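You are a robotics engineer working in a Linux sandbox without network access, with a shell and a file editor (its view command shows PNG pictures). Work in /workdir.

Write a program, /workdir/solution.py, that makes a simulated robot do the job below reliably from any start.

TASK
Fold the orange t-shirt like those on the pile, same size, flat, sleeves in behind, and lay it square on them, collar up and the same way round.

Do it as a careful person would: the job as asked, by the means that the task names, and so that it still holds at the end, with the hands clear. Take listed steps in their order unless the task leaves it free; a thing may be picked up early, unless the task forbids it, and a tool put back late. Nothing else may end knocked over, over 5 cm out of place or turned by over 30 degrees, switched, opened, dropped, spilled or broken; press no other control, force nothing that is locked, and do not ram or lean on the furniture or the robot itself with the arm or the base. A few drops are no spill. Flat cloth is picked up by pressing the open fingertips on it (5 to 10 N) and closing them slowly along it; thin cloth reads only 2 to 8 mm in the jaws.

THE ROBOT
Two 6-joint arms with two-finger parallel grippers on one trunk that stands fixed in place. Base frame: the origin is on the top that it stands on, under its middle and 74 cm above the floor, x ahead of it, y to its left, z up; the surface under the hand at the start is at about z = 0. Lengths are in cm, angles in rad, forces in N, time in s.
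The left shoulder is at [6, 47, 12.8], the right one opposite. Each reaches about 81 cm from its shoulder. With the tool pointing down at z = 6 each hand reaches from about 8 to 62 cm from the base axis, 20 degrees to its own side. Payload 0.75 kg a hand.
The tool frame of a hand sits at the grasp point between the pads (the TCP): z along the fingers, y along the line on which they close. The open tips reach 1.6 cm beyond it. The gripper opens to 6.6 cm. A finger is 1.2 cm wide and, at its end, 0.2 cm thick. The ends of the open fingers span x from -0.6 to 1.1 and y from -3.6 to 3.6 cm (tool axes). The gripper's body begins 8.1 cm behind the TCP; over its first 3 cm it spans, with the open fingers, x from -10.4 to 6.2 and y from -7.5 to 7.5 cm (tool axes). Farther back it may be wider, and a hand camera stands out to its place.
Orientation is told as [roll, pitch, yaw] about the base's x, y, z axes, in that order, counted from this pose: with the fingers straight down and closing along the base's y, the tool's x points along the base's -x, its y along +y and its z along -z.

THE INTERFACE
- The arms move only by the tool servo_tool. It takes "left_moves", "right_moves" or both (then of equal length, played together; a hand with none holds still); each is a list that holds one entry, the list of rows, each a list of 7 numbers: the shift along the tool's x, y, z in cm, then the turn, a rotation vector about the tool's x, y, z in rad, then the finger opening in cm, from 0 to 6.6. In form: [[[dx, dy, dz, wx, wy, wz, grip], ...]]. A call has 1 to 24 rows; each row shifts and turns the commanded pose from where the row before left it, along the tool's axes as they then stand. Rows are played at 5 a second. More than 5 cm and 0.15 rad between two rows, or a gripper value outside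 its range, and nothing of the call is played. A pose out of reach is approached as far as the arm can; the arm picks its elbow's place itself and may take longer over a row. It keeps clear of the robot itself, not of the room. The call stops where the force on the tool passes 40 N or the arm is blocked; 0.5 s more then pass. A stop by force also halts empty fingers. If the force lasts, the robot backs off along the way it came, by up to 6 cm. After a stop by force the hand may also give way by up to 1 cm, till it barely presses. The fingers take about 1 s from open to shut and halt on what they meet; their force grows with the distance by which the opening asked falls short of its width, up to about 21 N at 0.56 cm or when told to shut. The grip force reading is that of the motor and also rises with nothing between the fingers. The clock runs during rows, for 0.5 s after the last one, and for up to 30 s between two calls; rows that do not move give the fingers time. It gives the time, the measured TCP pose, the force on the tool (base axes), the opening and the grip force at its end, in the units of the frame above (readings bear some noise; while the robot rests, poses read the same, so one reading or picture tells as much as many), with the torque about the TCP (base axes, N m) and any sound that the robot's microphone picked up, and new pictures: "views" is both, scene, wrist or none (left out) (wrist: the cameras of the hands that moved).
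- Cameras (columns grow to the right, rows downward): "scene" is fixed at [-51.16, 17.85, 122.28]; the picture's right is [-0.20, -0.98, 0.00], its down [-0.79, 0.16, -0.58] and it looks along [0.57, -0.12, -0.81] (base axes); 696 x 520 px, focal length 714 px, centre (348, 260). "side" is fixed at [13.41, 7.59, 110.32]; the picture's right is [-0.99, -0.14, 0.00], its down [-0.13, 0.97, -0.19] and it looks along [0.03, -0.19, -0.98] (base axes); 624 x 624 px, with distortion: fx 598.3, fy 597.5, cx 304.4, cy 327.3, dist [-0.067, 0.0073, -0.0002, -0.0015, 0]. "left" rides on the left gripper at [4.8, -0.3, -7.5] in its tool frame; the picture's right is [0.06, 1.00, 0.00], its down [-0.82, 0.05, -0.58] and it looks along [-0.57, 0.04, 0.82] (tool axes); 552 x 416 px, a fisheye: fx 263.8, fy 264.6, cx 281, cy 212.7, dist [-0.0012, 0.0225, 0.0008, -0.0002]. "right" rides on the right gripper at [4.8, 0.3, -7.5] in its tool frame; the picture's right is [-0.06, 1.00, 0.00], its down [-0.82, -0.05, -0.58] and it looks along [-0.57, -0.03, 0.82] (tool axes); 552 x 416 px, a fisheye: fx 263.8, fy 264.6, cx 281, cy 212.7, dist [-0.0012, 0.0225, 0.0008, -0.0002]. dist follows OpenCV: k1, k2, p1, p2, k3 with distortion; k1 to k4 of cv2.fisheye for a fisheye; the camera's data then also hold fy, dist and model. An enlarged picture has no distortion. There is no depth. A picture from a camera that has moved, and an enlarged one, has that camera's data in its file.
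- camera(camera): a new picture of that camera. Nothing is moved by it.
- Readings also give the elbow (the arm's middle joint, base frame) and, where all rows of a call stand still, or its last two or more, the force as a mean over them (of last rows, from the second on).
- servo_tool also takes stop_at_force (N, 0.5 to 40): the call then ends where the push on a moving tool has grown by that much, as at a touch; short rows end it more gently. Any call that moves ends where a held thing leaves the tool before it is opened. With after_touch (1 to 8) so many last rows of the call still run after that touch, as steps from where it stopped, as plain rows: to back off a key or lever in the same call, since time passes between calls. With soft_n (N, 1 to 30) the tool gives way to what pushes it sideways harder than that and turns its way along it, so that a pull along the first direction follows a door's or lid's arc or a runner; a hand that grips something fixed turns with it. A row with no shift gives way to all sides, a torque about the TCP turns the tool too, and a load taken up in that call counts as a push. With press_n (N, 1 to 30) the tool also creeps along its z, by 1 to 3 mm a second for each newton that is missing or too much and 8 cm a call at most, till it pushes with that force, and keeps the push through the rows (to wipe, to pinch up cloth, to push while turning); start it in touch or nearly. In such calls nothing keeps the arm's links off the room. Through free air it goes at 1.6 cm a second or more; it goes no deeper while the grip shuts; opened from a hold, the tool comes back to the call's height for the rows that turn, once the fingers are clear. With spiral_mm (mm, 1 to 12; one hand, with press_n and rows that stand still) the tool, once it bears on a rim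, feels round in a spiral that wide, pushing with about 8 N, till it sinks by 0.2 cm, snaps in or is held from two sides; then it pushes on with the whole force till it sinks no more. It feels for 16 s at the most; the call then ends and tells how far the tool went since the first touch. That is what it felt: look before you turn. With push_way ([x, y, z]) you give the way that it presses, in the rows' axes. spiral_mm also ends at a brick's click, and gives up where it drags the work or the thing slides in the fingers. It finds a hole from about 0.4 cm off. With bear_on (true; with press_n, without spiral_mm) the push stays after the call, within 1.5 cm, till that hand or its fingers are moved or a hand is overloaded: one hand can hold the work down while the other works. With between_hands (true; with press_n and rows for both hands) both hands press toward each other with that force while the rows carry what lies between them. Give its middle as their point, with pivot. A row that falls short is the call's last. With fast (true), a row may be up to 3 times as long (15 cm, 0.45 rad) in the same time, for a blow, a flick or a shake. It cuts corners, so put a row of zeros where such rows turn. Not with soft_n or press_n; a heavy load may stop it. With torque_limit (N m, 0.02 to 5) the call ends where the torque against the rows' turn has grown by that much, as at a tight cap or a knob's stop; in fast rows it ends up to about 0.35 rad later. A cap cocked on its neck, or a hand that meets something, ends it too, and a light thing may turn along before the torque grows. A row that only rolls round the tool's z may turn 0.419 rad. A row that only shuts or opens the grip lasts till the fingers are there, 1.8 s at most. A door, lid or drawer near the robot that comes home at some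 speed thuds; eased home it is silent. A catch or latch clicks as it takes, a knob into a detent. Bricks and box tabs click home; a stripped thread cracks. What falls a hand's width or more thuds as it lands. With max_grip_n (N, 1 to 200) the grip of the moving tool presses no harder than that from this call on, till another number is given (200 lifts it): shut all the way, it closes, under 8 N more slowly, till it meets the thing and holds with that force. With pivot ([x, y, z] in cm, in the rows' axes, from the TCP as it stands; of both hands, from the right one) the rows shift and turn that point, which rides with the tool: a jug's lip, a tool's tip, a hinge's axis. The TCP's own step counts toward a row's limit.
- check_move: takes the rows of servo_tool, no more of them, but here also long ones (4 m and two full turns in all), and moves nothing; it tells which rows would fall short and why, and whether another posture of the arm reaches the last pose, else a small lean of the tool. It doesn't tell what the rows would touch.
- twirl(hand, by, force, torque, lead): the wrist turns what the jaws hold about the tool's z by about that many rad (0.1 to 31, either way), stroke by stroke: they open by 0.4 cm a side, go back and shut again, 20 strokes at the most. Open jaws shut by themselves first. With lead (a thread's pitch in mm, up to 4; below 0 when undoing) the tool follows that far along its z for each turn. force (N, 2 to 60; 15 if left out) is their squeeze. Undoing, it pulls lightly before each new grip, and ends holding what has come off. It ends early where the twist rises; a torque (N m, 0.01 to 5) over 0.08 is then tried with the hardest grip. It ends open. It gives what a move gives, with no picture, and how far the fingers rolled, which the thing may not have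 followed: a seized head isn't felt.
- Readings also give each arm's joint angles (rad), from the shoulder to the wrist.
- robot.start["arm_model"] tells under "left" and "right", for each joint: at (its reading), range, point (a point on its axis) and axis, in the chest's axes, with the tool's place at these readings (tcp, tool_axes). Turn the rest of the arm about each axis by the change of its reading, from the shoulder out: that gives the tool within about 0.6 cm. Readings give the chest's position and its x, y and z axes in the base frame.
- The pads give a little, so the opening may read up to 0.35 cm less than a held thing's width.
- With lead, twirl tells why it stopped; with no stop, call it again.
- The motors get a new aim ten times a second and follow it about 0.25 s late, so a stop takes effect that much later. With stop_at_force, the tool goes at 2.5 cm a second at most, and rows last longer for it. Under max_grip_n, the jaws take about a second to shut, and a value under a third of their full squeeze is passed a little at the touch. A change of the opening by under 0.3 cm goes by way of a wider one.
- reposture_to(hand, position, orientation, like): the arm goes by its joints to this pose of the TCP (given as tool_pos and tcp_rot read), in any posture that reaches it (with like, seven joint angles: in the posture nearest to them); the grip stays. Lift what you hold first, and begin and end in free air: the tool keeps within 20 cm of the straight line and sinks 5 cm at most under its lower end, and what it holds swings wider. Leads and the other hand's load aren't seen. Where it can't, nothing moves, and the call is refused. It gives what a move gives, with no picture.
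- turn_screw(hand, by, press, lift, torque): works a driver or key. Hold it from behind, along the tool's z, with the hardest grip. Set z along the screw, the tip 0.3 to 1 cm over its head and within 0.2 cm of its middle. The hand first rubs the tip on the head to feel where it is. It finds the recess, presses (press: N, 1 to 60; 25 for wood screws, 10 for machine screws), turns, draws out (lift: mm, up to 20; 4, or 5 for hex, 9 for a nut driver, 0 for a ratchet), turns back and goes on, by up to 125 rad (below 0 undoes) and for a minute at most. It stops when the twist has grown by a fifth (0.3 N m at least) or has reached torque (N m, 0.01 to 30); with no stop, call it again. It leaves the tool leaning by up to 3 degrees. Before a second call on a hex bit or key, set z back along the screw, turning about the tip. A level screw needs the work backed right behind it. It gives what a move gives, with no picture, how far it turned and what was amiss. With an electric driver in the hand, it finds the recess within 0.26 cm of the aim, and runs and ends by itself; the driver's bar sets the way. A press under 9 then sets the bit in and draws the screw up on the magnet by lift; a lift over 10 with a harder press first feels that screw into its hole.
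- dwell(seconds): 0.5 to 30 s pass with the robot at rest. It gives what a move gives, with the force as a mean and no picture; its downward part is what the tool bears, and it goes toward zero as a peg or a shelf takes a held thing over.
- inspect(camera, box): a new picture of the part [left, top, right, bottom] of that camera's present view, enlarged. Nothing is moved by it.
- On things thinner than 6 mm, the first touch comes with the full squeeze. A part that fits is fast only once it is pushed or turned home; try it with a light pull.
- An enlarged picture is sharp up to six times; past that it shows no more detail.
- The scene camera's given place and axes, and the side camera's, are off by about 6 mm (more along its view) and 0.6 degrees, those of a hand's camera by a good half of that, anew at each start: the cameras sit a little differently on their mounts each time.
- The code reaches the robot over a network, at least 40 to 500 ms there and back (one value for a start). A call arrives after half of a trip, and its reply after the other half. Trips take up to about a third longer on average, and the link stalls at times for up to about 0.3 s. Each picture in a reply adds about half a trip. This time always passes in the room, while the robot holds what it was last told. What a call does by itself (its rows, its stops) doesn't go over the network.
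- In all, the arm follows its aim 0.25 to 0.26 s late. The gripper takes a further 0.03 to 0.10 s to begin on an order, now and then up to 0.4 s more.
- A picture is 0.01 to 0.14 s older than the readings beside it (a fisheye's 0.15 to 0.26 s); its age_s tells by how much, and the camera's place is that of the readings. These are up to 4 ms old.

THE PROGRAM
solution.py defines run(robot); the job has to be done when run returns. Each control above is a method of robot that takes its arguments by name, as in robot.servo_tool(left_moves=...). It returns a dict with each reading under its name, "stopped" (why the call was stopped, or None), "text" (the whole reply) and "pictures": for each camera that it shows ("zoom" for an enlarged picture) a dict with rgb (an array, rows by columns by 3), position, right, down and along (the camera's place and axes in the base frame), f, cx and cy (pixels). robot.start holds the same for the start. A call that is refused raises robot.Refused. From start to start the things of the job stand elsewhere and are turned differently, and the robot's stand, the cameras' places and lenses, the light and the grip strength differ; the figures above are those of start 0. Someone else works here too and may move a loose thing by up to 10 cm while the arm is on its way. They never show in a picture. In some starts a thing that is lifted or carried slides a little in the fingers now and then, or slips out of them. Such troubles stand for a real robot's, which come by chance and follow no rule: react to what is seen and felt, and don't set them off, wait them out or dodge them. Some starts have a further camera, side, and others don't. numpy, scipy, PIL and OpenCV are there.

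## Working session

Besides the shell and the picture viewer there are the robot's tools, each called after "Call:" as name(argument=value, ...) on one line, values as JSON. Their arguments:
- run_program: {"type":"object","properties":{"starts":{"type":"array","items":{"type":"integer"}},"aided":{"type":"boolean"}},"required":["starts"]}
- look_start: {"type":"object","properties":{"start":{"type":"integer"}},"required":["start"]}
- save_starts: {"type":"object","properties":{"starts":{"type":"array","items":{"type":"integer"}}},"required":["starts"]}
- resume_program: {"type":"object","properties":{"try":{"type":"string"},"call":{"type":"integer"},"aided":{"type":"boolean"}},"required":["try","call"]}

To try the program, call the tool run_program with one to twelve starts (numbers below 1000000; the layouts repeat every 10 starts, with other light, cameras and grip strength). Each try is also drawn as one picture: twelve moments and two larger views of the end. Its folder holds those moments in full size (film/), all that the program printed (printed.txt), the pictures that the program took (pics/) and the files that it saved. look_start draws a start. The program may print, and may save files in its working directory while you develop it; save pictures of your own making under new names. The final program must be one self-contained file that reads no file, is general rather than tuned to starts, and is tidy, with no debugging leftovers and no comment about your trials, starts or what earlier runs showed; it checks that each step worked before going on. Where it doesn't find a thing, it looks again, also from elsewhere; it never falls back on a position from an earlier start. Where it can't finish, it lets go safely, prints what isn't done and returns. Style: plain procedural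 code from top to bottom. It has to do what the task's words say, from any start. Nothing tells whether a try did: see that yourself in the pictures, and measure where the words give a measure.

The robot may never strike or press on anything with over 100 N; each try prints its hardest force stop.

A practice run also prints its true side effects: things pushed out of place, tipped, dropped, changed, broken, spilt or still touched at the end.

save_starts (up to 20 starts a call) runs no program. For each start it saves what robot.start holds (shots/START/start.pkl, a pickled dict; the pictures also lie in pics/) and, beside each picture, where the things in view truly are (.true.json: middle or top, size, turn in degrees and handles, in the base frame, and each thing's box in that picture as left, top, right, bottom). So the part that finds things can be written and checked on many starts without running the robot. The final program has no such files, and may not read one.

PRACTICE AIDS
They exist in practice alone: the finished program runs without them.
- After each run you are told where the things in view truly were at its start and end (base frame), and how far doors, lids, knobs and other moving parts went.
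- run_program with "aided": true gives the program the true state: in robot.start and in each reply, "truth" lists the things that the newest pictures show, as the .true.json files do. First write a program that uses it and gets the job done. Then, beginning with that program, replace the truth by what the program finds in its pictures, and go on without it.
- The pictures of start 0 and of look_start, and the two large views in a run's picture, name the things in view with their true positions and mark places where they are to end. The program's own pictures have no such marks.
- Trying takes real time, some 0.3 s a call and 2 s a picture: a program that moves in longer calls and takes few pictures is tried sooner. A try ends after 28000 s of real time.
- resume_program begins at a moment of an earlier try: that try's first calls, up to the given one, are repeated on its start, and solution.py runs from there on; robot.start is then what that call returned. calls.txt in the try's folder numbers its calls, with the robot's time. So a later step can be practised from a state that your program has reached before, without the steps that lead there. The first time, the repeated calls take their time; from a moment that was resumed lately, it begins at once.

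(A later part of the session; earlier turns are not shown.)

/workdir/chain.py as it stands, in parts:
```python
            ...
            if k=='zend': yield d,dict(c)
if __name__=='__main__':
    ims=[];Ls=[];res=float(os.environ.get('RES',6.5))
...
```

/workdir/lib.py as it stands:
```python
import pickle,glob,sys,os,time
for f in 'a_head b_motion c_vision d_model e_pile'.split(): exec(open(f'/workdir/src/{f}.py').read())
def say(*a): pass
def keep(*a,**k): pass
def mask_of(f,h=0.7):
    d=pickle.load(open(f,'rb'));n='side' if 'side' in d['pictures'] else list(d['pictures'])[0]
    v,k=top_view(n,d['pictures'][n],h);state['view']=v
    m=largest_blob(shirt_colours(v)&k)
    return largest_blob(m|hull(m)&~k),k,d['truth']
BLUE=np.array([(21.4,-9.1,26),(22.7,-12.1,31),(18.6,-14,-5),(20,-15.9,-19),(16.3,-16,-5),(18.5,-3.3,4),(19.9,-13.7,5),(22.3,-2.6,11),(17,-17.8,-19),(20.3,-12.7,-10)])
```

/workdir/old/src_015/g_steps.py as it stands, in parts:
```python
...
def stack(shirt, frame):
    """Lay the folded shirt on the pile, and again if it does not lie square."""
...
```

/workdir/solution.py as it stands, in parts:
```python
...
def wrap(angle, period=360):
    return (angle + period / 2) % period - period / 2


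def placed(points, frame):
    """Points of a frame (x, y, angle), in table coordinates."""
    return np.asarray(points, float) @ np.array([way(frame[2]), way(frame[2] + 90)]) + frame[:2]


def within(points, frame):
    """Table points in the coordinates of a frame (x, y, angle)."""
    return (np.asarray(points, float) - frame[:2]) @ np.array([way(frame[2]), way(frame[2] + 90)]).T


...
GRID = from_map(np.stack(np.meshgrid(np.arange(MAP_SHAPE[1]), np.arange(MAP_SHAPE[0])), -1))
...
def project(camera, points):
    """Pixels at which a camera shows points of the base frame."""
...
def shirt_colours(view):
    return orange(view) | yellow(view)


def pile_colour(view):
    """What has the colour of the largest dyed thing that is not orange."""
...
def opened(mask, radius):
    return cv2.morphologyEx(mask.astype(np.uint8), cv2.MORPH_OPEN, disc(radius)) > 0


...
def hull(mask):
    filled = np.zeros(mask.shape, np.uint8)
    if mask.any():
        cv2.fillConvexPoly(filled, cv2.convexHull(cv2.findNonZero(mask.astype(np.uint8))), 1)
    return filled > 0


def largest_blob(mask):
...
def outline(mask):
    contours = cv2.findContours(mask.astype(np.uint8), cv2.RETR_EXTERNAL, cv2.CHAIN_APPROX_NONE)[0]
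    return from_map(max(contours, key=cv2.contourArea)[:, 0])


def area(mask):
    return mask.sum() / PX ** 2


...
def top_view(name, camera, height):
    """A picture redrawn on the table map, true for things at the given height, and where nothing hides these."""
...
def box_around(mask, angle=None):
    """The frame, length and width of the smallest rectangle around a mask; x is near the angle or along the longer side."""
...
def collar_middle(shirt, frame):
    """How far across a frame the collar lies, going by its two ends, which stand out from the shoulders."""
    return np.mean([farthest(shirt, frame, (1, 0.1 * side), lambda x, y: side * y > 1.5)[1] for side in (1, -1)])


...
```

```bash
cd /workdir; sed -n 800,1125p solution.py
```

```text
        cuff = free_cuff(shirt)
        if not cuff:
            return False
        let_go(cuff)
        grasp(lambda shirt: {hand: free_cuff(shirt).get(hand, spot) for hand, spot in cuff.items()}, shirt)
    lay_in_front((41, 43.5), [(24, 35, 0)] * 3 + [(23, 33, 0), (5, 17, 0), (1, 8, 0), (0, 2, 0)])
    return True


def shake_out(folded):
    """Work from corner to corner until the shirt lies on its front with the hem spread out."""
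    liking = LEFTWARD if folded else RIGHTWARD
    for _ in range(5):
        hand = take_up(liking)
        draw_out(hand)
        if folded:
            put_down([hand])
            draw_out(other(hand))
        folded, liking = False, OUTWARD
        if not lay_by_cuffs():
            put_down()
        elif shows_print(find_shirt()):
            # The shirt turns over when the left hand goes on with the right hand's cuff.
            put_down(["left"])
            carry({"right": [at(z=20), at([43, -18], 46), at([44, -3], 25), at([42, 12], 6)]})
            put_down(["right"])
            liking = LEFTWARD
        else:
            put_down()
            shirt = find_shirt()
            if shows_hem(shirt):
                return shirt
    raise Setback("the shirt did not open out on its front")


def folding_places():
    """Frames for laying the shirt out clear of everything, and for folding it within reach of both hands."""
    frames = np.stack(np.meshgrid(np.arange(30, 40, 0.5), np.arange(10, 32, 0.5), np.arange(140, 166, 2.0)), -1).reshape(-1, 3)

    def spots(*points):
        points = np.array(points, float)
        return frames[:, None, :2] + points[:, :1] * way(frames[:, 2]).T[:, None] + points[:, 1:] * way(frames[:, 2] + 90).T[:, None]

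    def cost(*lacks):
        return sum(np.maximum(lack.max(-1), 0) ** 2 for lack in lacks)

    room = cost(2 * (spots([-24, -7], HEM * MIRROR)[..., 0] - 58), 8 - distance(spots(CUFF, SEAM), (0, 0)),
                15 - reach("left", spots(NECK, NECK * MIRROR, SEAM * MIRROR)))
    laying = cost(1.5 * (1.5 - off_pile(spots(*np.linspace(SEAM, HEM, 12)))), 1.5 * (2.5 - off_pile(spots(CUFF, UNDER_CUFF))),
                  reach("right", spots([-20, 14])) - 66)
    folding = cost(reach("right", spots([19, 7.5], [-21, 7.5])) - 66, 19 - reach("left", spots([19, -7.5])),
                   3 - off_pile(spots(*np.linspace([19, 9.5], [-21, 9.5], 12))))
    both = np.argmin(room + laying + folding + 0.01 * frames[:, 1])
    if (room + laying + folding)[both] < 9:
        return frames[both], frames[both]
    second = frames[np.argmin(room + folding + 0.02 * frames[:, 1])]
    sliding = 0.02 * (distance(frames, second) - 6) ** 2 + 0.025 * (frames[:, 2] - second[2]) ** 2
    return frames[np.argmin(room + laying + sliding)], second


def hem_corners(shirt):
    hem, _ = fit_hem(shirt)
    spots = {}
    for hand, side in (("left", 1), ("right", -1)):
        across = side_edge(shirt, hem, -4, side) - 2 * side
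        spots[hand] = placed([top_edge(shirt, hem, across) - 0.8, across], hem), hem[2] + 90
    return spots


def edge_spot(shirt, frame, sleeve, side):
    """A spot for the left hand on a sleeve, or on the side edge near the hem, with room for the outer finger beside the pile."""
    along = -16.0
    if sleeve:
        along = 1 + max(np.arange(5.5, 9.6, 0.5), key=lambda x: min(side * side_edge(shirt, frame, x, side), 18.2) - 0.2 * x)
    across = side_edge(shirt, frame, along, side) - side * (0.9 if sleeve else 0.5)
    while off_pile(placed([along, across + 2.5 * side], frame)) < 1.2:
        across -= 0.3 * side
    return {"left": (placed([along, across], frame), frame[2] - 180)}


def lay_flat(shirt, place):
    """Hang the shirt by its hem corners and lay it out on its front beside the pile; the right hand keeps its corner."""
    back = place[2] - 180
    grasp(hem_corners, shirt)
    span = distance(fingertip("left"), fingertip("right"))
    carry({hand: [at(state[hand][:2] - (10, 0), 16), at(state[hand][:2] - (14, 0), 40), at(point, 47, back + 90, (0, 0))]
           for hand, point in pair(place[:2], back, span).items()})
    span = max(stretch(place[:2], back, (28.5, 30)), span)
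    lay(pair(placed([-20, 0], place) + (state["shift"]["left"] + state["shift"]["right"]) / 2, back, span), back,
        [(left, 46, 0) for left in (23, 27, 31, 35, 39, 42, 43.5, 44, 44, 44, 44)]
        + [(44, 43, 0), (36, 37, 0), (20, 22.5, 0), (3, 4.5, 12), (0, 2, 12)])
    put_down(["left"])
    shirt = find_shirt()
    frame, misfit = fit_flat(shirt, place, 0.2, distance(GRID, fingertip("right")) > 9)
    if misfit > 140 or shows_print(shirt):
        raise Setback("the shirt did not lie flat on its front")
    return shirt, frame


# ---------------------------------------------------------------- folding

def side_edges(shirt, frame, side):
    return np.array([side_edge(shirt, frame, along, side) for along in STATIONS])


def along_line(frame, across):
    """The frame moved onto the line that lies so far across it at the stations."""
    slope, middle = stats.siegelslopes(across, STATIONS)
    return np.array([*placed([0, middle], frame), frame[2] + np.degrees(slope)])


def fold_held_edge(frame, held, line, rise):
    """Fold what the hands hold over a line along the shirt, allowing for the cloth that the bend takes up; look at the result."""
    ends = {hand: placed([x, 2 * line - y + np.clip(0.5 * (y - line), -2.4, 2.4)], frame) for hand, (x, y) in held.items()}
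    tilts = {"left": state["left"][4:6] + 35 * np.sign(line) * way(frame[2] + 90), "right": np.zeros(2)}
    move(swing(ends, 2.0, tilts, rise), step=4)
    put_down(held)
    return find_shirt()


def fold_near_side(shirt, frame, closer, line):
    """Fold in the side next to the pile by its sleeve and hem corner, first sliding the shirt to a closer frame if there is one."""
    grasp(lambda shirt: edge_spot(shirt, frame, True, 1), shirt)
    held = {hand: within(held_point(hand), frame) for hand in HANDS}
    if closer is not None:
        carry({hand: [at(placed(held[hand] - (0, z / 3), step) + state["shift"][hand], z, state[hand][3] + step[2] - frame[2], (0, 0))
                      for step in (frame, closer)] for hand, z in (("left", 9), ("right", 2.5))}, step=2.5)
        frame = closer
    held = {"left": held["left"] - (0, 0.8), "right": held["right"] + (0, 2.4)}
    shirt = fold_held_edge(frame, held, line, 0.38 if closer is None else 0.2)
    frame, _ = fit_flat(shirt, frame, 0.2, within(GRID, frame)[..., 1] < 6)
    return shirt, frame


def fold_in(shirt, frame, sleeve, side, line):
    """Fold a sleeve or the lower part of a side in, until it is over a line; the other edge tells how the shirt slid."""
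    for leeway in (2.3, 2.9, 3.5):
        if side * side_edge(shirt, frame, 7.0 if sleeve else -16.0, side) < line + leeway:
            break
        other_edge = side_edges(shirt, frame, -side)
        grasp(lambda shirt: edge_spot(shirt, frame, sleeve, side), shirt)
        shirt = fold_held_edge(frame, {"left": within(held_point("left"), frame)}, side * line, 0.38 if sleeve else 0.7)
        frame = along_line(frame, side_edges(shirt, frame, -side) - other_edge)
    return shirt, frame


def middle_line(shirt, frame):
    return along_line(frame, (side_edges(shirt, frame, 1) + side_edges(shirt, frame, -1)) / 2)


def collar_middle(shirt, frame):
    """How far across a frame the collar lies, going by its two ends, which stand out from the shoulders."""
    return np.mean([farthest(shirt, frame, (1, 0.1 * side), lambda x, y: side * y > 1.5)[1] for side in (1, -1)])


def fold_sides(shirt, frame, closer):
    """Fold both sides in with their sleeves, so that a strip almost as wide as the pile remains."""
    half = state["pile"]["width"] / 2 - 1.0
    shirt, frame = fold_near_side(shirt, frame, closer, half)
    shirt, frame = fold_in(shirt, frame, True, 1, half)
    shirt, frame = fold_in(shirt, frame, False, 1, half - 0.8)
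    surplus = np.clip(0.4 * (side_edge(shirt, frame, 7.0, 1) - half + 0.5), -0.5, 1)
    shirt, frame = fold_in(shirt, frame, True, -1, half + 0.2 - surplus)
    shirt, frame = fold_in(shirt, frame, False, -1, half - 1.9)
    neck, frame = placed([NECK[0], 0], frame), middle_line(shirt, frame)
    widths = side_edges(shirt, frame, 1) - side_edges(shirt, frame, -1)
    if np.abs(widths - 2 * half)[2:].max() > 4 or abs(collar_middle(shirt, frame) + within(neck, frame)[1]) > 4.4:
        raise Setback("the sides did not fold straight")
    return shirt, frame


def shoulders(shirt, frame):
    """Spots beside the two ends of the collar."""
    frame = middle_line(shirt, frame)
    middle = np.mean([side_edge(shirt, frame, 14, side) for side in (1, -1)]) / 2
    along = farthest(shirt, frame, (1, 0))[0] - 3.5
    acrosses = [middle + side * np.clip(side * (side_edge(shirt, frame, along, side) - middle) - 1.5, 5.5, 6.8) for side in (-1, 1)]
    left, right = (placed([top_edge(shirt, frame, across) - 2.0, across], frame) for across in acrosses)
    yaw, lean = (frame[2] - 90, -6) if reach("left", left) > 21 else (bearing("left", left) + 135, 0)
    return {"left": (left, yaw, lean * way(yaw)), "right": (right, bearing("right", right), 34 * way(bearing("right", right)))}


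def crease_slope(shirt, frame):
    across = np.arange(-6.0, 7)
    return np.polyfit(across, [top_edge(shirt, frame, y) for y in across], 1)[0]


def fold_in_half(shirt, frame):
    """Bring the shoulders over the hem, which turns the collar up; on the way, even out the pull to keep the crease square."""
    for _ in range(3):
        shirt = grasp(lambda shirt: shoulders(shirt, frame), shirt, gap=5.8, height=0.4)
        frame = middle_line(shirt, frame)
        crease = farthest(shirt, frame, (1, 0))[0] - state["pile"]["length"] - 0.55
        held = {hand: within(held_point(hand), frame) for hand in HANDS}
        hinge = np.array([*placed([crease, 0], frame), frame[2] + 2.5])
        ends = {hand: placed([crease - x, y], hinge) for hand, (x, y) in held.items()}
        paths = swing(ends, 2.2, {"left": np.zeros(2), "right": 38 * way(80)}, 0.29)
        back = {hand: [at(state[hand], 1.5)] for hand in HANDS}
        move({hand: path[:1] for hand, path in paths.items()}, step=3)
        if all(holds(hand) for hand in HANDS):
            break
        move(back)
        put_down()
        shirt = find_shirt()
    else:
        raise Setback("the shoulders slipped out of the fingers")
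    carry({hand: path[1:4] for hand, path in paths.items()}, step=4)
    slope = crease_slope(find_shirt(1.5), frame)
    for hand in HANDS:
        for aim in paths[hand][4:]:
            aim[:2] -= np.clip(1.3 * (slope + 0.02) * held[hand][1], -1.5, 1.5) * way(frame[2])
    move({hand: path[4:] for hand, path in paths.items()}, step=4)
    put_down()
    shirt = find_shirt(1.5)
    angle = frame[2] - 180 - np.degrees(crease_slope(shirt, frame)) / 2
    if not is_folded(shirt, angle, 3.5, 0.79):
        raise Setback("the shirt did not fold in half neatly")
    return shirt, np.array([*box_around(shirt, angle)[0][:2], angle])


def is_folded(shirt, angle, tolerance, fill):
    """Whether the shirt is square and of the pile's size, with nothing sticking out at its sides."""
    frame, length, width = box_around(shirt, angle)
    sides = np.quantile(within(GRID[shirt], frame)[:, 1], (0.1, 0.9))
    sticking_out = width / 2 - np.abs(sides).min() - np.ptp(sides) / 8
    return (max(abs(length - state["pile"]["length"]), abs(width - state["pile"]["width"])) < tolerance
            and sticking_out < 0.6 * tolerance and area(shirt) > fill * length * width and not shows_print(shirt))


# ---------------------------------------------------------------- stacking

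def facing_tilt(hand, angle, back=0):
    """The tilt with which the hands clear each other across the shirt, and the mast as they lean back from it."""
    return (0.3 * back - 33 * SIDES[hand]) * way(angle + 90) - back * way(angle)


def crease_spots(shirt, frame):
    """Spots on the crease, far enough in for the folded sides to hang straight from them."""
    crease = farthest(shirt, frame, (-1, 0))[0]
    middle = np.mean([side_edge(shirt, frame, crease + 4, side) for side in (1, -1)])
    spots = {}
    for hand, side in SIDES.items():
        across = middle + 6 * side
        edge = farthest(shirt, frame, (-1, 0), lambda x, y: np.abs(y - across) < 0.4)[0]
        spots[hand] = placed([edge + 1.2, across], frame), frame[2] - 90 * side, facing_tilt(hand, frame[2])
    return spots


def lay_on_pile(shirt, frame):
    """Hang the folded shirt by its crease and lay it on the pile, collar first."""
    _, length, _ = box_around(shirt, frame[2])
    grasp(lambda shirt: crease_spots(shirt, frame), shirt, gap=5, height=1.3)
    held = {hand: within(held_point(hand), frame) for hand in HANDS}
    middle, hang = (held["left"] + held["right"]) / 2, length - 3.5
    yaws = {hand: state[hand][3] - frame[2] for hand in HANDS}

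    def go(frame, origin, track):
        paths = {hand: [] for hand in HANDS}
        for along, z, back in track:
            for hand in HANDS:
                point = placed(held[hand] - middle + origin + (along, 0), frame) + state["shift"][hand]
                paths[hand].append(at(point, z + sag(hand, point), yaws[hand] + frame[2], facing_tilt(hand, frame[2], back)))
        carry(paths, step=3.5)

    high = PILE_TOP + hang + 7
    go(frame, middle, [(0, ground(frame) + 5, 0), (0.6 * hang, high, 0)])
    goal, origin = follow_pile() + (0, 0, 1.0), (3.4 - length / 2, 0)
    go(goal, origin, [(hang, high - 1.5, 0)] * 6)
    go(goal, origin, [(along, PILE_TOP + z, back) for along, z, back in (
        (hang, hang + 0.5, 0), (0.47 * hang, 0.53 * hang, 8), (2, 3.7, 28), (0, 2.0, 28))])
    carry({hand: [at(2 * state[hand][:2] - fingertip(hand)[:2])] for hand in HANDS})
    move({hand: [at(grip=3.5), at(z=PILE_TOP + 12)] for hand in HANDS}, step=3)


def pat_down():
    """Pat out the bulges that the fingers have left along the crease."""
    path = []
    for spot in ((-7, -4.5), (-7, 4.5), (-1, 4.5), (-1, -4.5)):
        point = placed(spot, state["pile"]["frame"]) + state["shift"]["right"]
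        path += [at(point, PILE_TOP + z, bearing("right", point), (0, 0), 4) for z in (9, 3.3, 1.8, 1.8, 9, 9)]
    move({"right": path})


def check_stack():
    """See that the shirt lies folded on the pile, edge over edge, with its collar in the middle."""
    goal, pile = follow_pile(), state["pile"]
    shirt = find_shirt(PILE_TOP + 1.5)
    frame = box_around(shirt, goal[2])[0]
    points = within(outline(shirt), goal)
    edges = np.abs([points.max(0), points.min(0)]) - [pile["length"] / 2, pile["width"] / 2]
    if not is_folded(shirt, goal[2], 2.1, 0.86) or abs(collar_middle(shirt, frame)) > 2.3:
        raise Setback("the fold came loose on the way to the pile")
    if np.abs(edges).max() > 2.1 or abs(frame[2] - goal[2]) > 7:
        raise Setback("the shirt does not lie square on the pile")


def fold_and_stack(again):
    step_aside()
    if "pile" not in state:
        state["pile"] = find_pile()
    shirt = shake_out(again)
    follow_pile()
    first, second = folding_places()
    shirt, frame = lay_flat(shirt, first)
    shirt, frame = fold_sides(shirt, frame, second if (first != second).any() else None)
    shirt, frame = fold_in_half(shirt, frame)
    lay_on_pile(shirt, frame)
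    step_aside()
    pat_down()
    step_aside(["right"])
    check_stack()


def run(robot):
    take_over(robot)
    state["cameras"] = fixed_cameras()
    for attempt in range(ATTEMPTS):
        try:
            fold_and_stack(attempt > 0)
            print("The orange shirt lies folded on the pile.")
            return
        except (Setback, robot.Refused) as setback:
            print(f"Attempt {attempt + 1} ended because {setback}.")
        with contextlib.suppress(Setback, robot.Refused):
            free_hands()
    print("Not done: the orange shirt does not lie neatly folded on the pile.")
```

```bash
cd /workdir; mkdir -p meas; cat > meas/end31.py <<'EOF'
import sys, json, glob, os
sys.path.insert(0,'/workdir')
import numpy as np, cv2
import solution as S
def load(p):
    c=json.load(open(p[:-4]+'.json')); c['rgb']=cv2.imread(p)[...,::-1].copy(); return c
def crop(cam, frame, h, px=10, L=34, W=30):
    # collar end up
    xs=(np.arange(L*px)[::-1]+.5)/px-L/2; ys=(np.arange(W*px)[::-1]+.5)/px-W/2
    g=np.stack(np.meshgrid(xs,ys,indexing='ij'),-1)
    p=np.dstack([S.placed(g,frame),np.full(g.shape[:2],h)])
    return cv2.remap(cam['rgb'],S.project(cam,p).astype(np.float32),None,cv2.INTER_CUBIC)
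tiles=[]
run=sys.argv[1]; starts=[int(s) for s in sys.argv[2:]]
for s in starts:
    ps=sorted(glob.glob(f'runs/{run}_start{s}/pics/*_side.png'),key=lambda p:int(os.path.basename(p).split('_')[0]))
    a,b=load(ps[1]),load(ps[-1])
    v,free=S.top_view('side',a,3.7)
    m=S.largest_blob(S.pile_colour(v)&free)
    fr,l,w=S.box_around(S.hull(m))
    al=S.within(S.GRID[m],fr)[:,0]
    fr[2]=S.wrap(fr[2]+180*((al>l/2-2).sum()>(al<2-l/2).sum()))
    fr0=fr.copy()
    if s==407: fr=fr+np.array([-3.1,0.1,-10])
    v2,free2=S.top_view('side',b,5.7)
    sh=S.largest_blob(S.opened(S.shirt_colours(v2)&free2,0.2))
    f2,l2,w2=S.box_around(sh,fr[2])
    pts=S.within(S.outline(sh),fr)
    e=np.abs([pts.max(0),pts.min(0)])-[22.9/2,18.9/2]
    print(s,'pile',fr.round(1),round(l,1),round(w,1),'| shirt %.1f x %.1f turn %.1f fill %.2f'%(l2,w2,f2[2]-fr[2],S.area(sh)/l2/w2),'edges(collar,left,crease,right)',e.ravel().round(1),'collar off %.1f'%S.collar_middle(sh,f2))
    t0=crop(a,fr0,4.0); t=crop(b,fr,5.7)
    for im in (t0,t):
        cv2.rectangle(im,(int(150-94.5),int(170-114.5)),(int(150+94.5),int(170+114.5)),(0,255,0),1)
        cv2.putText(im,str(s),(3,14),0,0.5,(255,0,0),1)
    tiles.append((t0,t))
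rows=[np.hstack([t[1] for t in tiles[i:i+5]]) for i in range(0,len(tiles),5)]
rows0=[np.hstack([t[0] for t in tiles[:5]])]
cv2.imwrite(f'meas/end{run}.png',np.vstack(rows0+rows)[...,::-1])
EOF
python3 meas/end31.py 031 400 401 402 403 404 405 406 407 408 409
```

```text
400 pile [21.  -9.6 26.6] 21.7 18.4 | shirt 23.2 x 20.3 turn 2.0 fill 0.90 edges(collar,left,crease,right) [ 0.8  0.4 -0.1  0.8] collar off -1.5
401 pile [ 22.3 -12.1  31. ] 21.7 18.1 | shirt 21.9 x 18.6 turn -4.4 fill 0.90 edges(collar,left,crease,right) [-0.3 -0.5 -1.2  0.7] collar off 0.9
402 pile [ 18.4 -12.9  -4.4] 21.7 18.1 | shirt 22.3 x 18.2 turn -2.1 fill 0.91 edges(collar,left,crease,right) [ 0.3 -0.4 -0.7  0.1] collar off 0.9
403 pile [ 20.2 -15.6 -18.4] 21.9 18.2 | shirt 22.6 x 17.7 turn -2.5 fill 0.90 edges(collar,left,crease,right) [ 0.6 -0.5 -0.8 -0.4] collar off 1.1
404 pile [ 16.1 -15.8  -4.8] 21.8 18.2 | shirt 22.8 x 18.6 turn 4.8 fill 0.90 edges(collar,left,crease,right) [ 0.6  1.  -0.8 -0.9] collar off -0.8
405 pile [18.5 -4.   5. ] 22.0 18.2 | shirt 23.2 x 20.4 turn -5.0 fill 0.88 edges(collar,left,crease,right) [ 0.9 -0.  -0.2  1.8] collar off -1.2
406 pile [ 20.4 -13.3   3.8] 21.8 18.1 | shirt 23.6 x 20.6 turn -3.8 fill 0.90 edges(collar,left,crease,right) [ 1.   0.8 -0.2  1.2] collar off -1.9
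407 pile [19.1 -2.   1.3] 21.9 18.0 | shirt 22.8 x 19.2 turn -1.3 fill 0.91 edges(collar,left,crease,right) [ 0.3 -0.7 -0.1  1. ] collar off 1.1
408 pile [ 16.8 -17.7 -18.4] 22.0 18.2 | shirt 22.9 x 18.7 turn -0.4 fill 0.91 edges(collar,left,crease,right) [ 0.7 -0.3 -0.6  0.1] collar off 0.7
409 pile [ 20.  -13.3  -9.9] 21.9 18.2 | shirt 21.4 x 18.4 turn 2.7 fill 0.88 edges(collar,left,crease,right) [ 0.1 -1.3 -1.2  0.6] collar off -0.9
```

View /workdir/meas/end031.png

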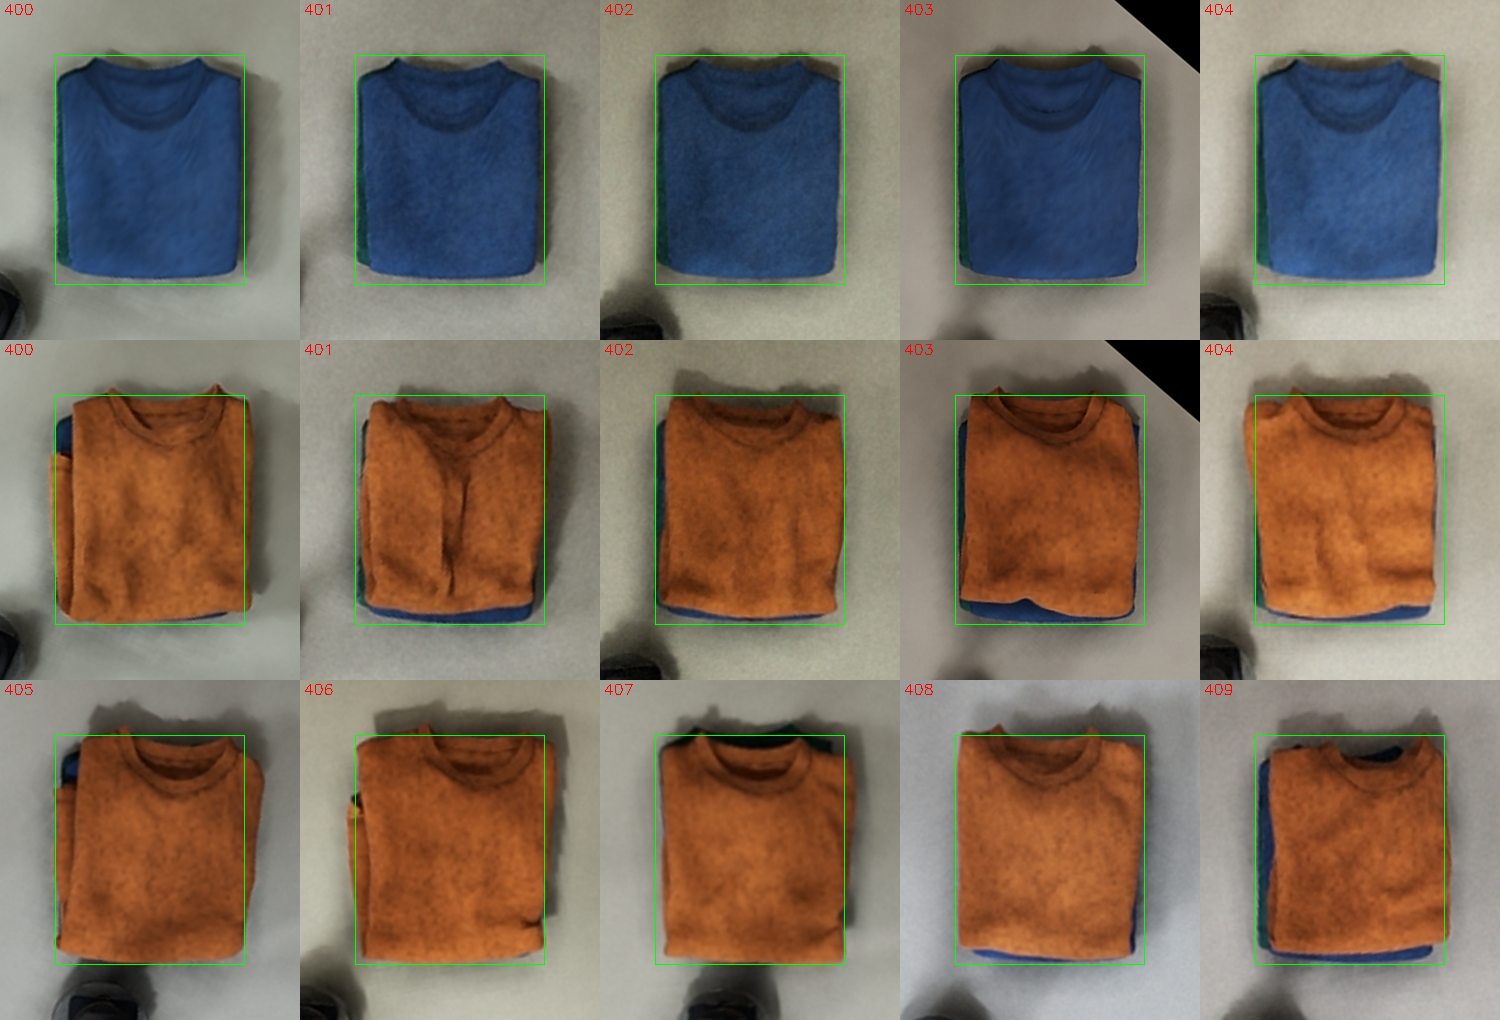

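```bash
cd /workdir; head -5 runs/031_start401/calls.txt | cut -c1-260; for s in 400 401 402 403 404 405 406 407 408 409; do echo == $s; grep -n -i -E "stop|block|force|thud|refus" runs/031_start$s/calls.txt | cut -c1-260 | head -30; done; ls -l --time-style=full-iso runs/031_start40*/printed.txt runs/031_start40*/solution.py runs/031_start40*/pics/000_side.png | awk '{print $7,$9}'; ls -l --time-style=full-iso old/final_a.py; nproc; ls; ls dev src
```

```text
1 1.7 s servo_tool
2 2.0 s camera
3 2.4 s camera
4 2.7 s camera
5 3.2 s camera
== 400
== 401
== 402
== 403
== 404
== 405
== 406
== 407
== 408
== 409
00:00:00.000000000 runs/031_start400/pics/000_side.png
13:35:16.026714392 runs/031_start400/printed.txt
12:20:13.697252923 runs/031_start400/solution.py
00:00:00.000000000 runs/031_start401/pics/000_side.png
14:28:11.774571773 runs/031_start401/printed.txt
12:20:45.778155098 runs/031_start401/solution.py
00:00:00.000000000 runs/031_start402/pics/000_side.png
12:59:54.186809682 runs/031_start402/printed.txt
12:20:43.605663508 runs/031_start402/solution.py
00:00:00.000000000 runs/031_start403/pics/000_side.png
13:21:54.194750402 runs/031_start403/printed.txt
12:20:42.919409523 runs/031_start403/solution.py
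00:00:00.000000000 runs/031_start404/pics/000_side.png
12:53:36.422826647 runs/031_start404/printed.txt
12:20:15.259457871 runs/031_start404/solution.py
00:00:00.000000000 runs/031_start405/pics/000_side.png
14:42:41.886532697 runs/031_start405/printed.txt
12:20:15.575040631 runs/031_start405/solution.py
00:00:00.000000000 runs/031_start406/pics/000_side.png
13:17:13.554763005 runs/031_start406/printed.txt
12:20:15.057493945 runs/031_start406/solution.py
00:00:00.000000000 runs/031_start407/pics/000_side.png
16:27:22.686250634 runs/031_start407/printed.txt
12:20:14.659959604 runs/031_start407/solution.py
00:00:00.000000000 runs/031_start408/pics/000_side.png
12:52:38.774829236 runs/031_start408/printed.txt
12:20:45.603925277 runs/031_start408/solution.py
00:00:00.000000000 runs/031_start409/pics/000_side.png
12:57:33.502816000 runs/031_start409/printed.txt
12:20:15.448705649 runs/031_start409/solution.py
-rw-r--r-- 1 agent agent 51788 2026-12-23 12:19:03.182919754 +0000 old/final_a.py
2
cf.py
chain.py
col.py
dev
dg.py
dr.py
ed.py
ends.py
fake.py
far.py
final.sh
fs.py
hf.py
ho.py
hv.py
judge.py
last.sh
lg.py
lib.py
meas
mk.sh
mont.py
old
ov.py
pics
pilemove.py
pm2.py
ps.py
raw.py
reg.py
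reg2.py
rep.sh
rs.py
rs2.py
runs
sh1.py
shots
sl.py
sl2.py
sm.sh
solution.py
src
start0
sub.py
sv.py
t.py
tv.py
v
dev:
base.py
dbg.py
e1.py
e10.py
e2.py
e3.py
e4.py
e5.py
e6.py
e7.py
e8.py
e9.py
old_model.py
p1.py
v1.py

src:
a_head.py
b_motion.py
c_vision.py
d_model.py
e_pile.py
f_hands.py
g_steps.py
```

```bash
cd /workdir; cut -c1-200 runs/031_start409/calls.txt | tail -60
```

```text
31 71.9 s camera
32 72.5 s camera
33 76.6 s servo_tool
34 78.7 s servo_tool
35 85.9 s servo_tool
36 90.0 s servo_tool
37 91.1 s servo_tool
38 92.2 s servo_tool
39 98.0 s servo_tool
40 99.6 s servo_tool
41 101.8 s servo_tool
42 104.7 s servo_tool
43 105.0 s camera
44 109.1 s servo_tool
45 110.8 s servo_tool
46 113.9 s servo_tool
47 116.3 s servo_tool
48 118.7 s servo_tool
49 122.0 s servo_tool
50 122.3 s camera
51 125.3 s servo_tool
52 127.0 s servo_tool
53 134.1 s servo_tool
54 137.4 s servo_tool
55 139.8 s servo_tool
56 142.5 s servo_tool
57 142.8 s camera
58 146.5 s servo_tool
59 148.3 s servo_tool
60 155.2 s servo_tool
61 158.0 s servo_tool
62 160.7 s servo_tool
63 163.9 s servo_tool
64 164.2 s camera
65 168.5 s servo_tool
66 170.5 s servo_tool
67 174.6 s servo_tool
68 176.5 s servo_tool
69 179.2 s servo_tool
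70 179.6 s camera
71 181.6 s servo_tool
72 184.1 s servo_tool
73 187.4 s servo_tool
74 187.7 s camera
75 192.9 s servo_tool
76 194.9 s servo_tool
77 198.3 s servo_tool
78 201.4 s servo_tool
79 201.7 s camera
80 205.5 s servo_tool
81 208.3 s servo_tool
82 209.3 s servo_tool
83 212.0 s servo_tool
84 215.8 s servo_tool
85 221.5 s servo_tool
86 225.7 s servo_tool
87 227.8 s servo_tool
88 228.1 s camera
89 228.8 s camera
90 229.3 s camera
```

```bash
cd /workdir; cat judge.py | head -80; cat fake.py | head -60; ls runs/031_start409/pics | grep png | tr '\n' ' '
```

```text
"""judge.py NNN : truth-based numbers for strips and ends"""
from lib import *
import sv
for d in sorted(glob.glob(f'runs/{sys.argv[1]}_start*')):
    out=[d[14:]]
    for f in sorted(glob.glob(d+'/s*_zstrip.pkl'))[-1:]:
        g=sorted(x for x in glob.glob(d+'/s*_side.pkl') if x<f)[-1];m,k,t=mask_of(g);fr,_=sv.frame_of(f)
        mid=np.mean([side_edge(m,fr,13,s) for s in(1,-1)]);tips=np.array([farthest(m,fr,(1,0),lambda x,y:s*(y-mid)>1.5) for s in(1,-1)])
        out+=['neck-mid',np.round([within(t['neck'][:2],fr)[1]-mid],1),'tips',np.round(tips[:,1]-mid,1)]
    for f in sorted(glob.glob(d+'/s*_end.pkl')):
        D=pickle.load(open(f,'rb'));t=D['truth'];n=int(d[14:])
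        if not t: continue
        b=[x for x in D['reply']['truth'] if 'blue' in x['name']];fr=BLUE[n%10]*1.
        if b: fr=np.array([*b[0]['centre'][:2],b[0]['turn']+90]) if 'turn' in b[0] else np.array([*b[0]['centre'][:2],[v for k,v in b[0].items() if 'yaw' in k or 'turn' in k][0]+90])
        c=within(np.array(t['corners'])[:,:2],fr);e=[c[1]-c[0],c[2]-c[1]];e.sort(key=lambda v:-abs(v[0]))
        out+=['\n    end c',np.round(c.mean(0),1),'size',np.round(np.linalg.norm(e,axis=1),1),'ang',round(wrap(angle_of(e[0]),180)),'neck',np.round(within(t['neck'][:2],fr),1),'top',t['top_z'],'pile',np.round(fr-BLUE[n%10],1) if b else '?']
    print(*out)
"""dry run: kinematic robot, synthetic masks"""
import pickle,os,sys,time,numpy as np,cv2
from scipy.spatial.transform import Rotation as Rot
src=open('/workdir/solution.py').read()
n=sys.argv[1] if len(sys.argv)>1 else '2'
os.makedirs('/tmp/f/x_start'+n,exist_ok=True);os.chdir('/tmp/f/x_start'+n);os.system('rm -f *')
st=pickle.load(open(f'/workdir/shots/{n}/start.pkl','rb'))
D=np.diag([-1.,1,-1]);g={}
class R:
    start=st; Refused=ValueError; rows=0; calls=0
    P={h:[np.array(st[h+'_tool_pos'])+[0,0,.5],Rot.from_euler('xyz',st[h+'_tcp_rot']).as_matrix()@D] for h in('left','right')};now=dict(st)
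    def servo_tool(s,**k):
        hs=[h for h in('left','right') if h+'_moves' in k];close=99;low=99;post=99
        for i in range(len(k[hs[0]+'_moves'][0])):
            for h in hs:
                a=np.array(k[h+'_moves'][0]);r=a[i]
                assert 1<=len(a)<=24 and np.linalg.norm(r[:3])<=5 and np.linalg.norm(r[3:6])<=.15
                p,A=s.P[h];s.P[h]=[p+A@r[:3],A@Rot.from_rotvec(r[3:6]).as_matrix()]
                s.now.update({h+'_tool_pos':s.P[h][0].tolist(),h+'_tcp_rot':Rot.from_matrix(s.P[h][1]@D).as_euler('xyz').tolist(),h+'_finger_gap':max(.3,r[6]),h+'_ft_force':[0,0,9]})
                w=np.linalg.norm(s.P[h][0]-20*s.P[h][1][:,2]-g['SHOULDER'][h])
                if w>58.5: g['say']('FAR',h,w,s.P[h][0])
            H=[p+(g['HAND_HULL']+[0,0,1.6])@A.T for p,A in s.P.values()]
            u=np.random.RandomState(0).randn(600,3);u/=np.linalg.norm(u,axis=1)[:,None]
            H=[np.vstack([x,x-5*A[:,2]]) for x,(p,A) in zip(H,s.P.values())]
            M=g['MAST'][10:70:4];post=min(post,*[((x@u.T).min(0)-M@u.T).max(1).min()-2.5 for x in H])
            close=min(close,((H[0]@u.T).min(0)-(H[1]@u.T).max(0)).max());low=min(low,min(x[:,2].min() for x in H))
        if close<1.5 or low<1.5 or post<3: g['say']('CLOSE',close,'LOW',low,'POST',post,s.now['clock'],*[s.P[h][0] for h in hs])
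        s.rows+=len(a);s.calls+=1;s.now['clock']=round(s.rows*.2+s.calls*.8,1)
        return dict(s.now)
    def camera(s,camera): return dict(s.now,pictures={camera:st['pictures'][camera]})
    def inspect(s,camera,box): return dict(s.now,pictures={'zoom':st['pictures'][camera]})
exec(src,g)
def poly(ps,frame):
    m=np.zeros(g['MAP_SHAPE'],np.uint8)
    for p in ps: cv2.fillPoly(m,[np.round(g['to_map'](g['placed'](p,np.array(frame,float)))).astype(np.int32)],1)
    return m>0
def rect(a,b,w,v=None): v=v or w;return np.array([[a,w],[b,w],[b,-v],[a,-v]])
real=g['find_shirt'];flats=[]
def look(*a,**k):
    name=g['state'].get('label')
    if name=='start': return real()
    g['say']('look',name);g['state'].pop('label',None)
    if name=='dragged': return poly([rect(0,38,4)],(46,-2,90))
    flat=[g['BODY'],g['SLEEVE'],g['SLEEVE']*g['MIRROR']]
    if name=='diag': return poly(flat,(30,11,41))&(g['GRID'][...,0]>30)
    if name in('rect','ready'): return poly([rect(27,49,14.5)],(0,6,0))
    P=g['state']['second' if flats else 'place'];flats.append(1)
    if name=='side': name=['hem1','sleeve-1','hem-1'][min(len(flats)-2,2)]
    if name=='sleeve1': return poly([rect(-21,-5,15.6),rect(-5,21,9,19.5)],P)
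    if name=='hem1': return poly(flat,P)&poly([rect(-30,30,8.8,40)],P)
    if name=='sleeve-1': return poly([rect(-21,-5,9,15.6),rect(-5,21,9)],P)
    if name in('hem-1','fix'): return poly([rect(-21,21,8.8)],P)
    if name=='mid': return poly([rect(-21,3,9.0)],P)
    if name=='half': return poly([rect(-26,-2.5,9.0)],P)
    if name=='end': return poly([rect(-11,11,9.3)],g['state']['pile']['frame']+[0,0,0])
    return poly(flat,P)
g['find_shirt']=look;g['offset0']=g['offset'];g['offset']=lambda *a:(g['offset0'](*a)[0]*0,0)
t=time.process_time();r=R();g['run'](r);print('ok',r.now['clock'],'s cpu',time.process_time()-t)
000_left.png 000_right.png 000_scene.png 000_side.png 002_side.png 003_left.png 004_right.png 005_side.png 006_left.png 014_side.png 015_right.png 026_side.png 029_right.png 038_side.png 042_side.png 043_side.png 044_left.png 044_right.png 059_side.png 060_left.png 068_side.png 069_left.png 078_side.png 079_left.png 087_side.png 088_left.png 088_right.png 094_side.png 099_side.png 100_left.png 100_right.png 105_side.png 116_side.png 117_side.png 118_scene.png 
```

```bash
cd /workdir; cat > meas/big.py <<'EOF'
import cv2, numpy as np
t=[]
for s in (400,401,405,406,404,407):
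    im=cv2.imread(f'runs/031_start{s}/film.png')
    import glob
    f=sorted(glob.glob(f'runs/031_start{s}/film/*.png'))[-1]
    a=cv2.imread(f)
    b,g,r=[a[...,i].astype(float) for i in range(3)]
    m=((r>1.6*g+4)&(r>2.2*b+4)).astype(np.uint8)
    m=cv2.morphologyEx(m,cv2.MORPH_OPEN,np.ones((7,7)))
    ys,xs=np.nonzero(m); cx,cy=int(np.median(xs)),int(np.median(ys))
    c=cv2.getRectSubPix(a,(180,140),(cx,cy)); c=cv2.resize(c,None,fx=3,fy=3,interpolation=cv2.INTER_CUBIC)
    cv2.putText(c,str(s),(5,20),0,0.7,(0,0,255),2); t.append(c)
cv2.imwrite('meas/big.png',np.vstack([np.hstack(t[:3]),np.hstack(t[3:])]))
EOF
python3 meas/big.py
```

```text
(no output)
```

View /workdir/meas/big.png

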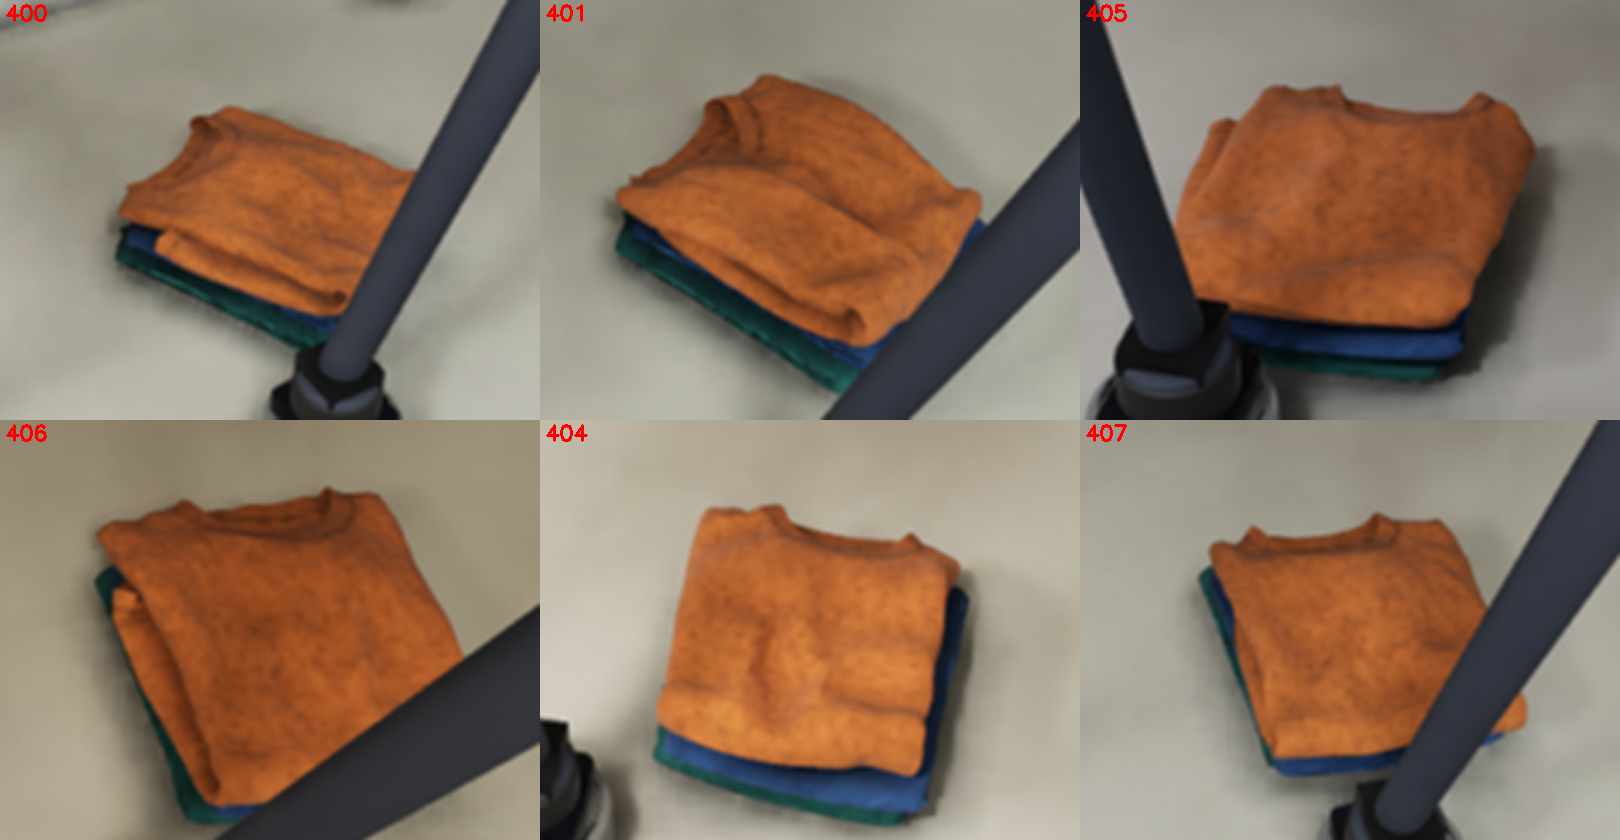

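```bash
cd /workdir; cat > meas/stages.py <<'EOF'
import sys, json, glob, os
sys.path.insert(0,'/workdir')
import numpy as np, cv2, pickle
import importlib.util
sp=importlib.util.spec_from_file_location('S','/workdir/old/final_a.py');S=importlib.util.module_from_spec(sp);sp.loader.exec_module(S)
def load(p):
    c=json.load(open(p[:-4]+'.json')); c['rgb']=cv2.imread(p)[...,::-1].copy(); return c
def crop(cam, frame, h, px=6, L=34, W=30):
    xs=(np.arange(L*px)[::-1]+.5)/px-L/2; ys=(np.arange(W*px)[::-1]+.5)/px-W/2
    g=np.stack(np.meshgrid(xs,ys,indexing='ij'),-1)
    p=np.dstack([S.placed(g,frame),np.full(g.shape[:2],h)])
    return cv2.remap(cam['rgb'],S.project(cam,p).astype(np.float32),None,cv2.INTER_CUBIC)
def num(p): return int(os.path.basename(p).split('_')[0])
def shirt(cam,h):
    v,f=S.top_view('side',cam,h); return S.largest_blob(S.opened(S.shirt_colours(v)&f,0.2))
def attempts(run,s):
    d=f'runs/{run}_start{s}/pics/'
    al=sorted(glob.glob(d+'*.png'),key=num)
    side=[p for p in al if 'side' in p]
    both=[num(p) for p in al if p.endswith('left.png') and num(p)>0 and os.path.exists(p.replace('left','right'))]
    a=load(side[1]); v,free=S.top_view('side',a,3.7); m=S.largest_blob(S.pile_colour(v)&free)
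    fr,l,w=S.box_around(S.hull(m),0)
    out=[]
    prev=None
    for n in both:
        p=[q for q in side if num(q)<n][-1]; c=load(p); m=shirt(c,0.7)
        if not m.any(): continue
        f,l,w=S.box_around(m,-28)
        if l>34 and w<25:
            if prev is not None and len(prev)==1 and n-num(prev['strip'])<25: out.pop()
            prev={'strip':p}; out.append(prev)
        elif l<28 and w<26 and prev is not None:
            prev['half']=p; later=[q for q in side if num(q)>n]
            pairs=[b for a_,b in zip(later,later[1:]) if num(b)==num(a_)+1]
            if pairs: prev['end']=pairs[0]
            prev['hang']=later[0]; prev['n']=n
    return fr,out
if __name__=='__main__':
  run=sys.argv[1]; cols=[]; ALL={}
  for s in map(int,sys.argv[2:]):
    fr,out=attempts(run,s); ALL[s]=(fr,out)
    for k,a in enumerate(out):
        c=load(a['strip']); f,l,w=S.box_around(shirt(c,0.7),-28); t=[crop(c,f,0.7,L=48)]
        if 'half' in a:
            c=load(a['half']); f2,l,w=S.box_around(shirt(c,1.5),f[2]); f2[2]=f[2]; t.append(crop(c,f2,1.5,L=30))
        else: t.append(np.zeros((180,180,3),np.uint8))
        t.append(crop(load(a['end']),fr,5.7) if 'end' in a else np.zeros((204,180,3),np.uint8))
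        cv2.rectangle(t[2],(90-57,102-69),(90+57,102+69),(0,255,0),1)
        im=np.vstack(t); cv2.putText(im,f"{s}.{k} #{num(a['strip'])}",(3,12),0,0.45,(255,0,0),1); cols.append(im)
  pickle.dump(ALL,open(f'meas/att{run}.pkl','wb'))
  while len(cols)%9: cols.append(cols[0]*0)
  rows=[np.hstack(cols[i:i+9]) for i in range(0,len(cols),9)]
  for i in range(0,len(rows),2): cv2.imwrite(f'meas/st{run}_{i//2}.png',np.vstack(rows[i:i+2])[...,::-1])
EOF
time python3 meas/stages.py 031 400 401 402 403 404 405 406 408 409 407
```

```text
real	0m19.745s
user	0m11.673s
sys	0m1.947s
```

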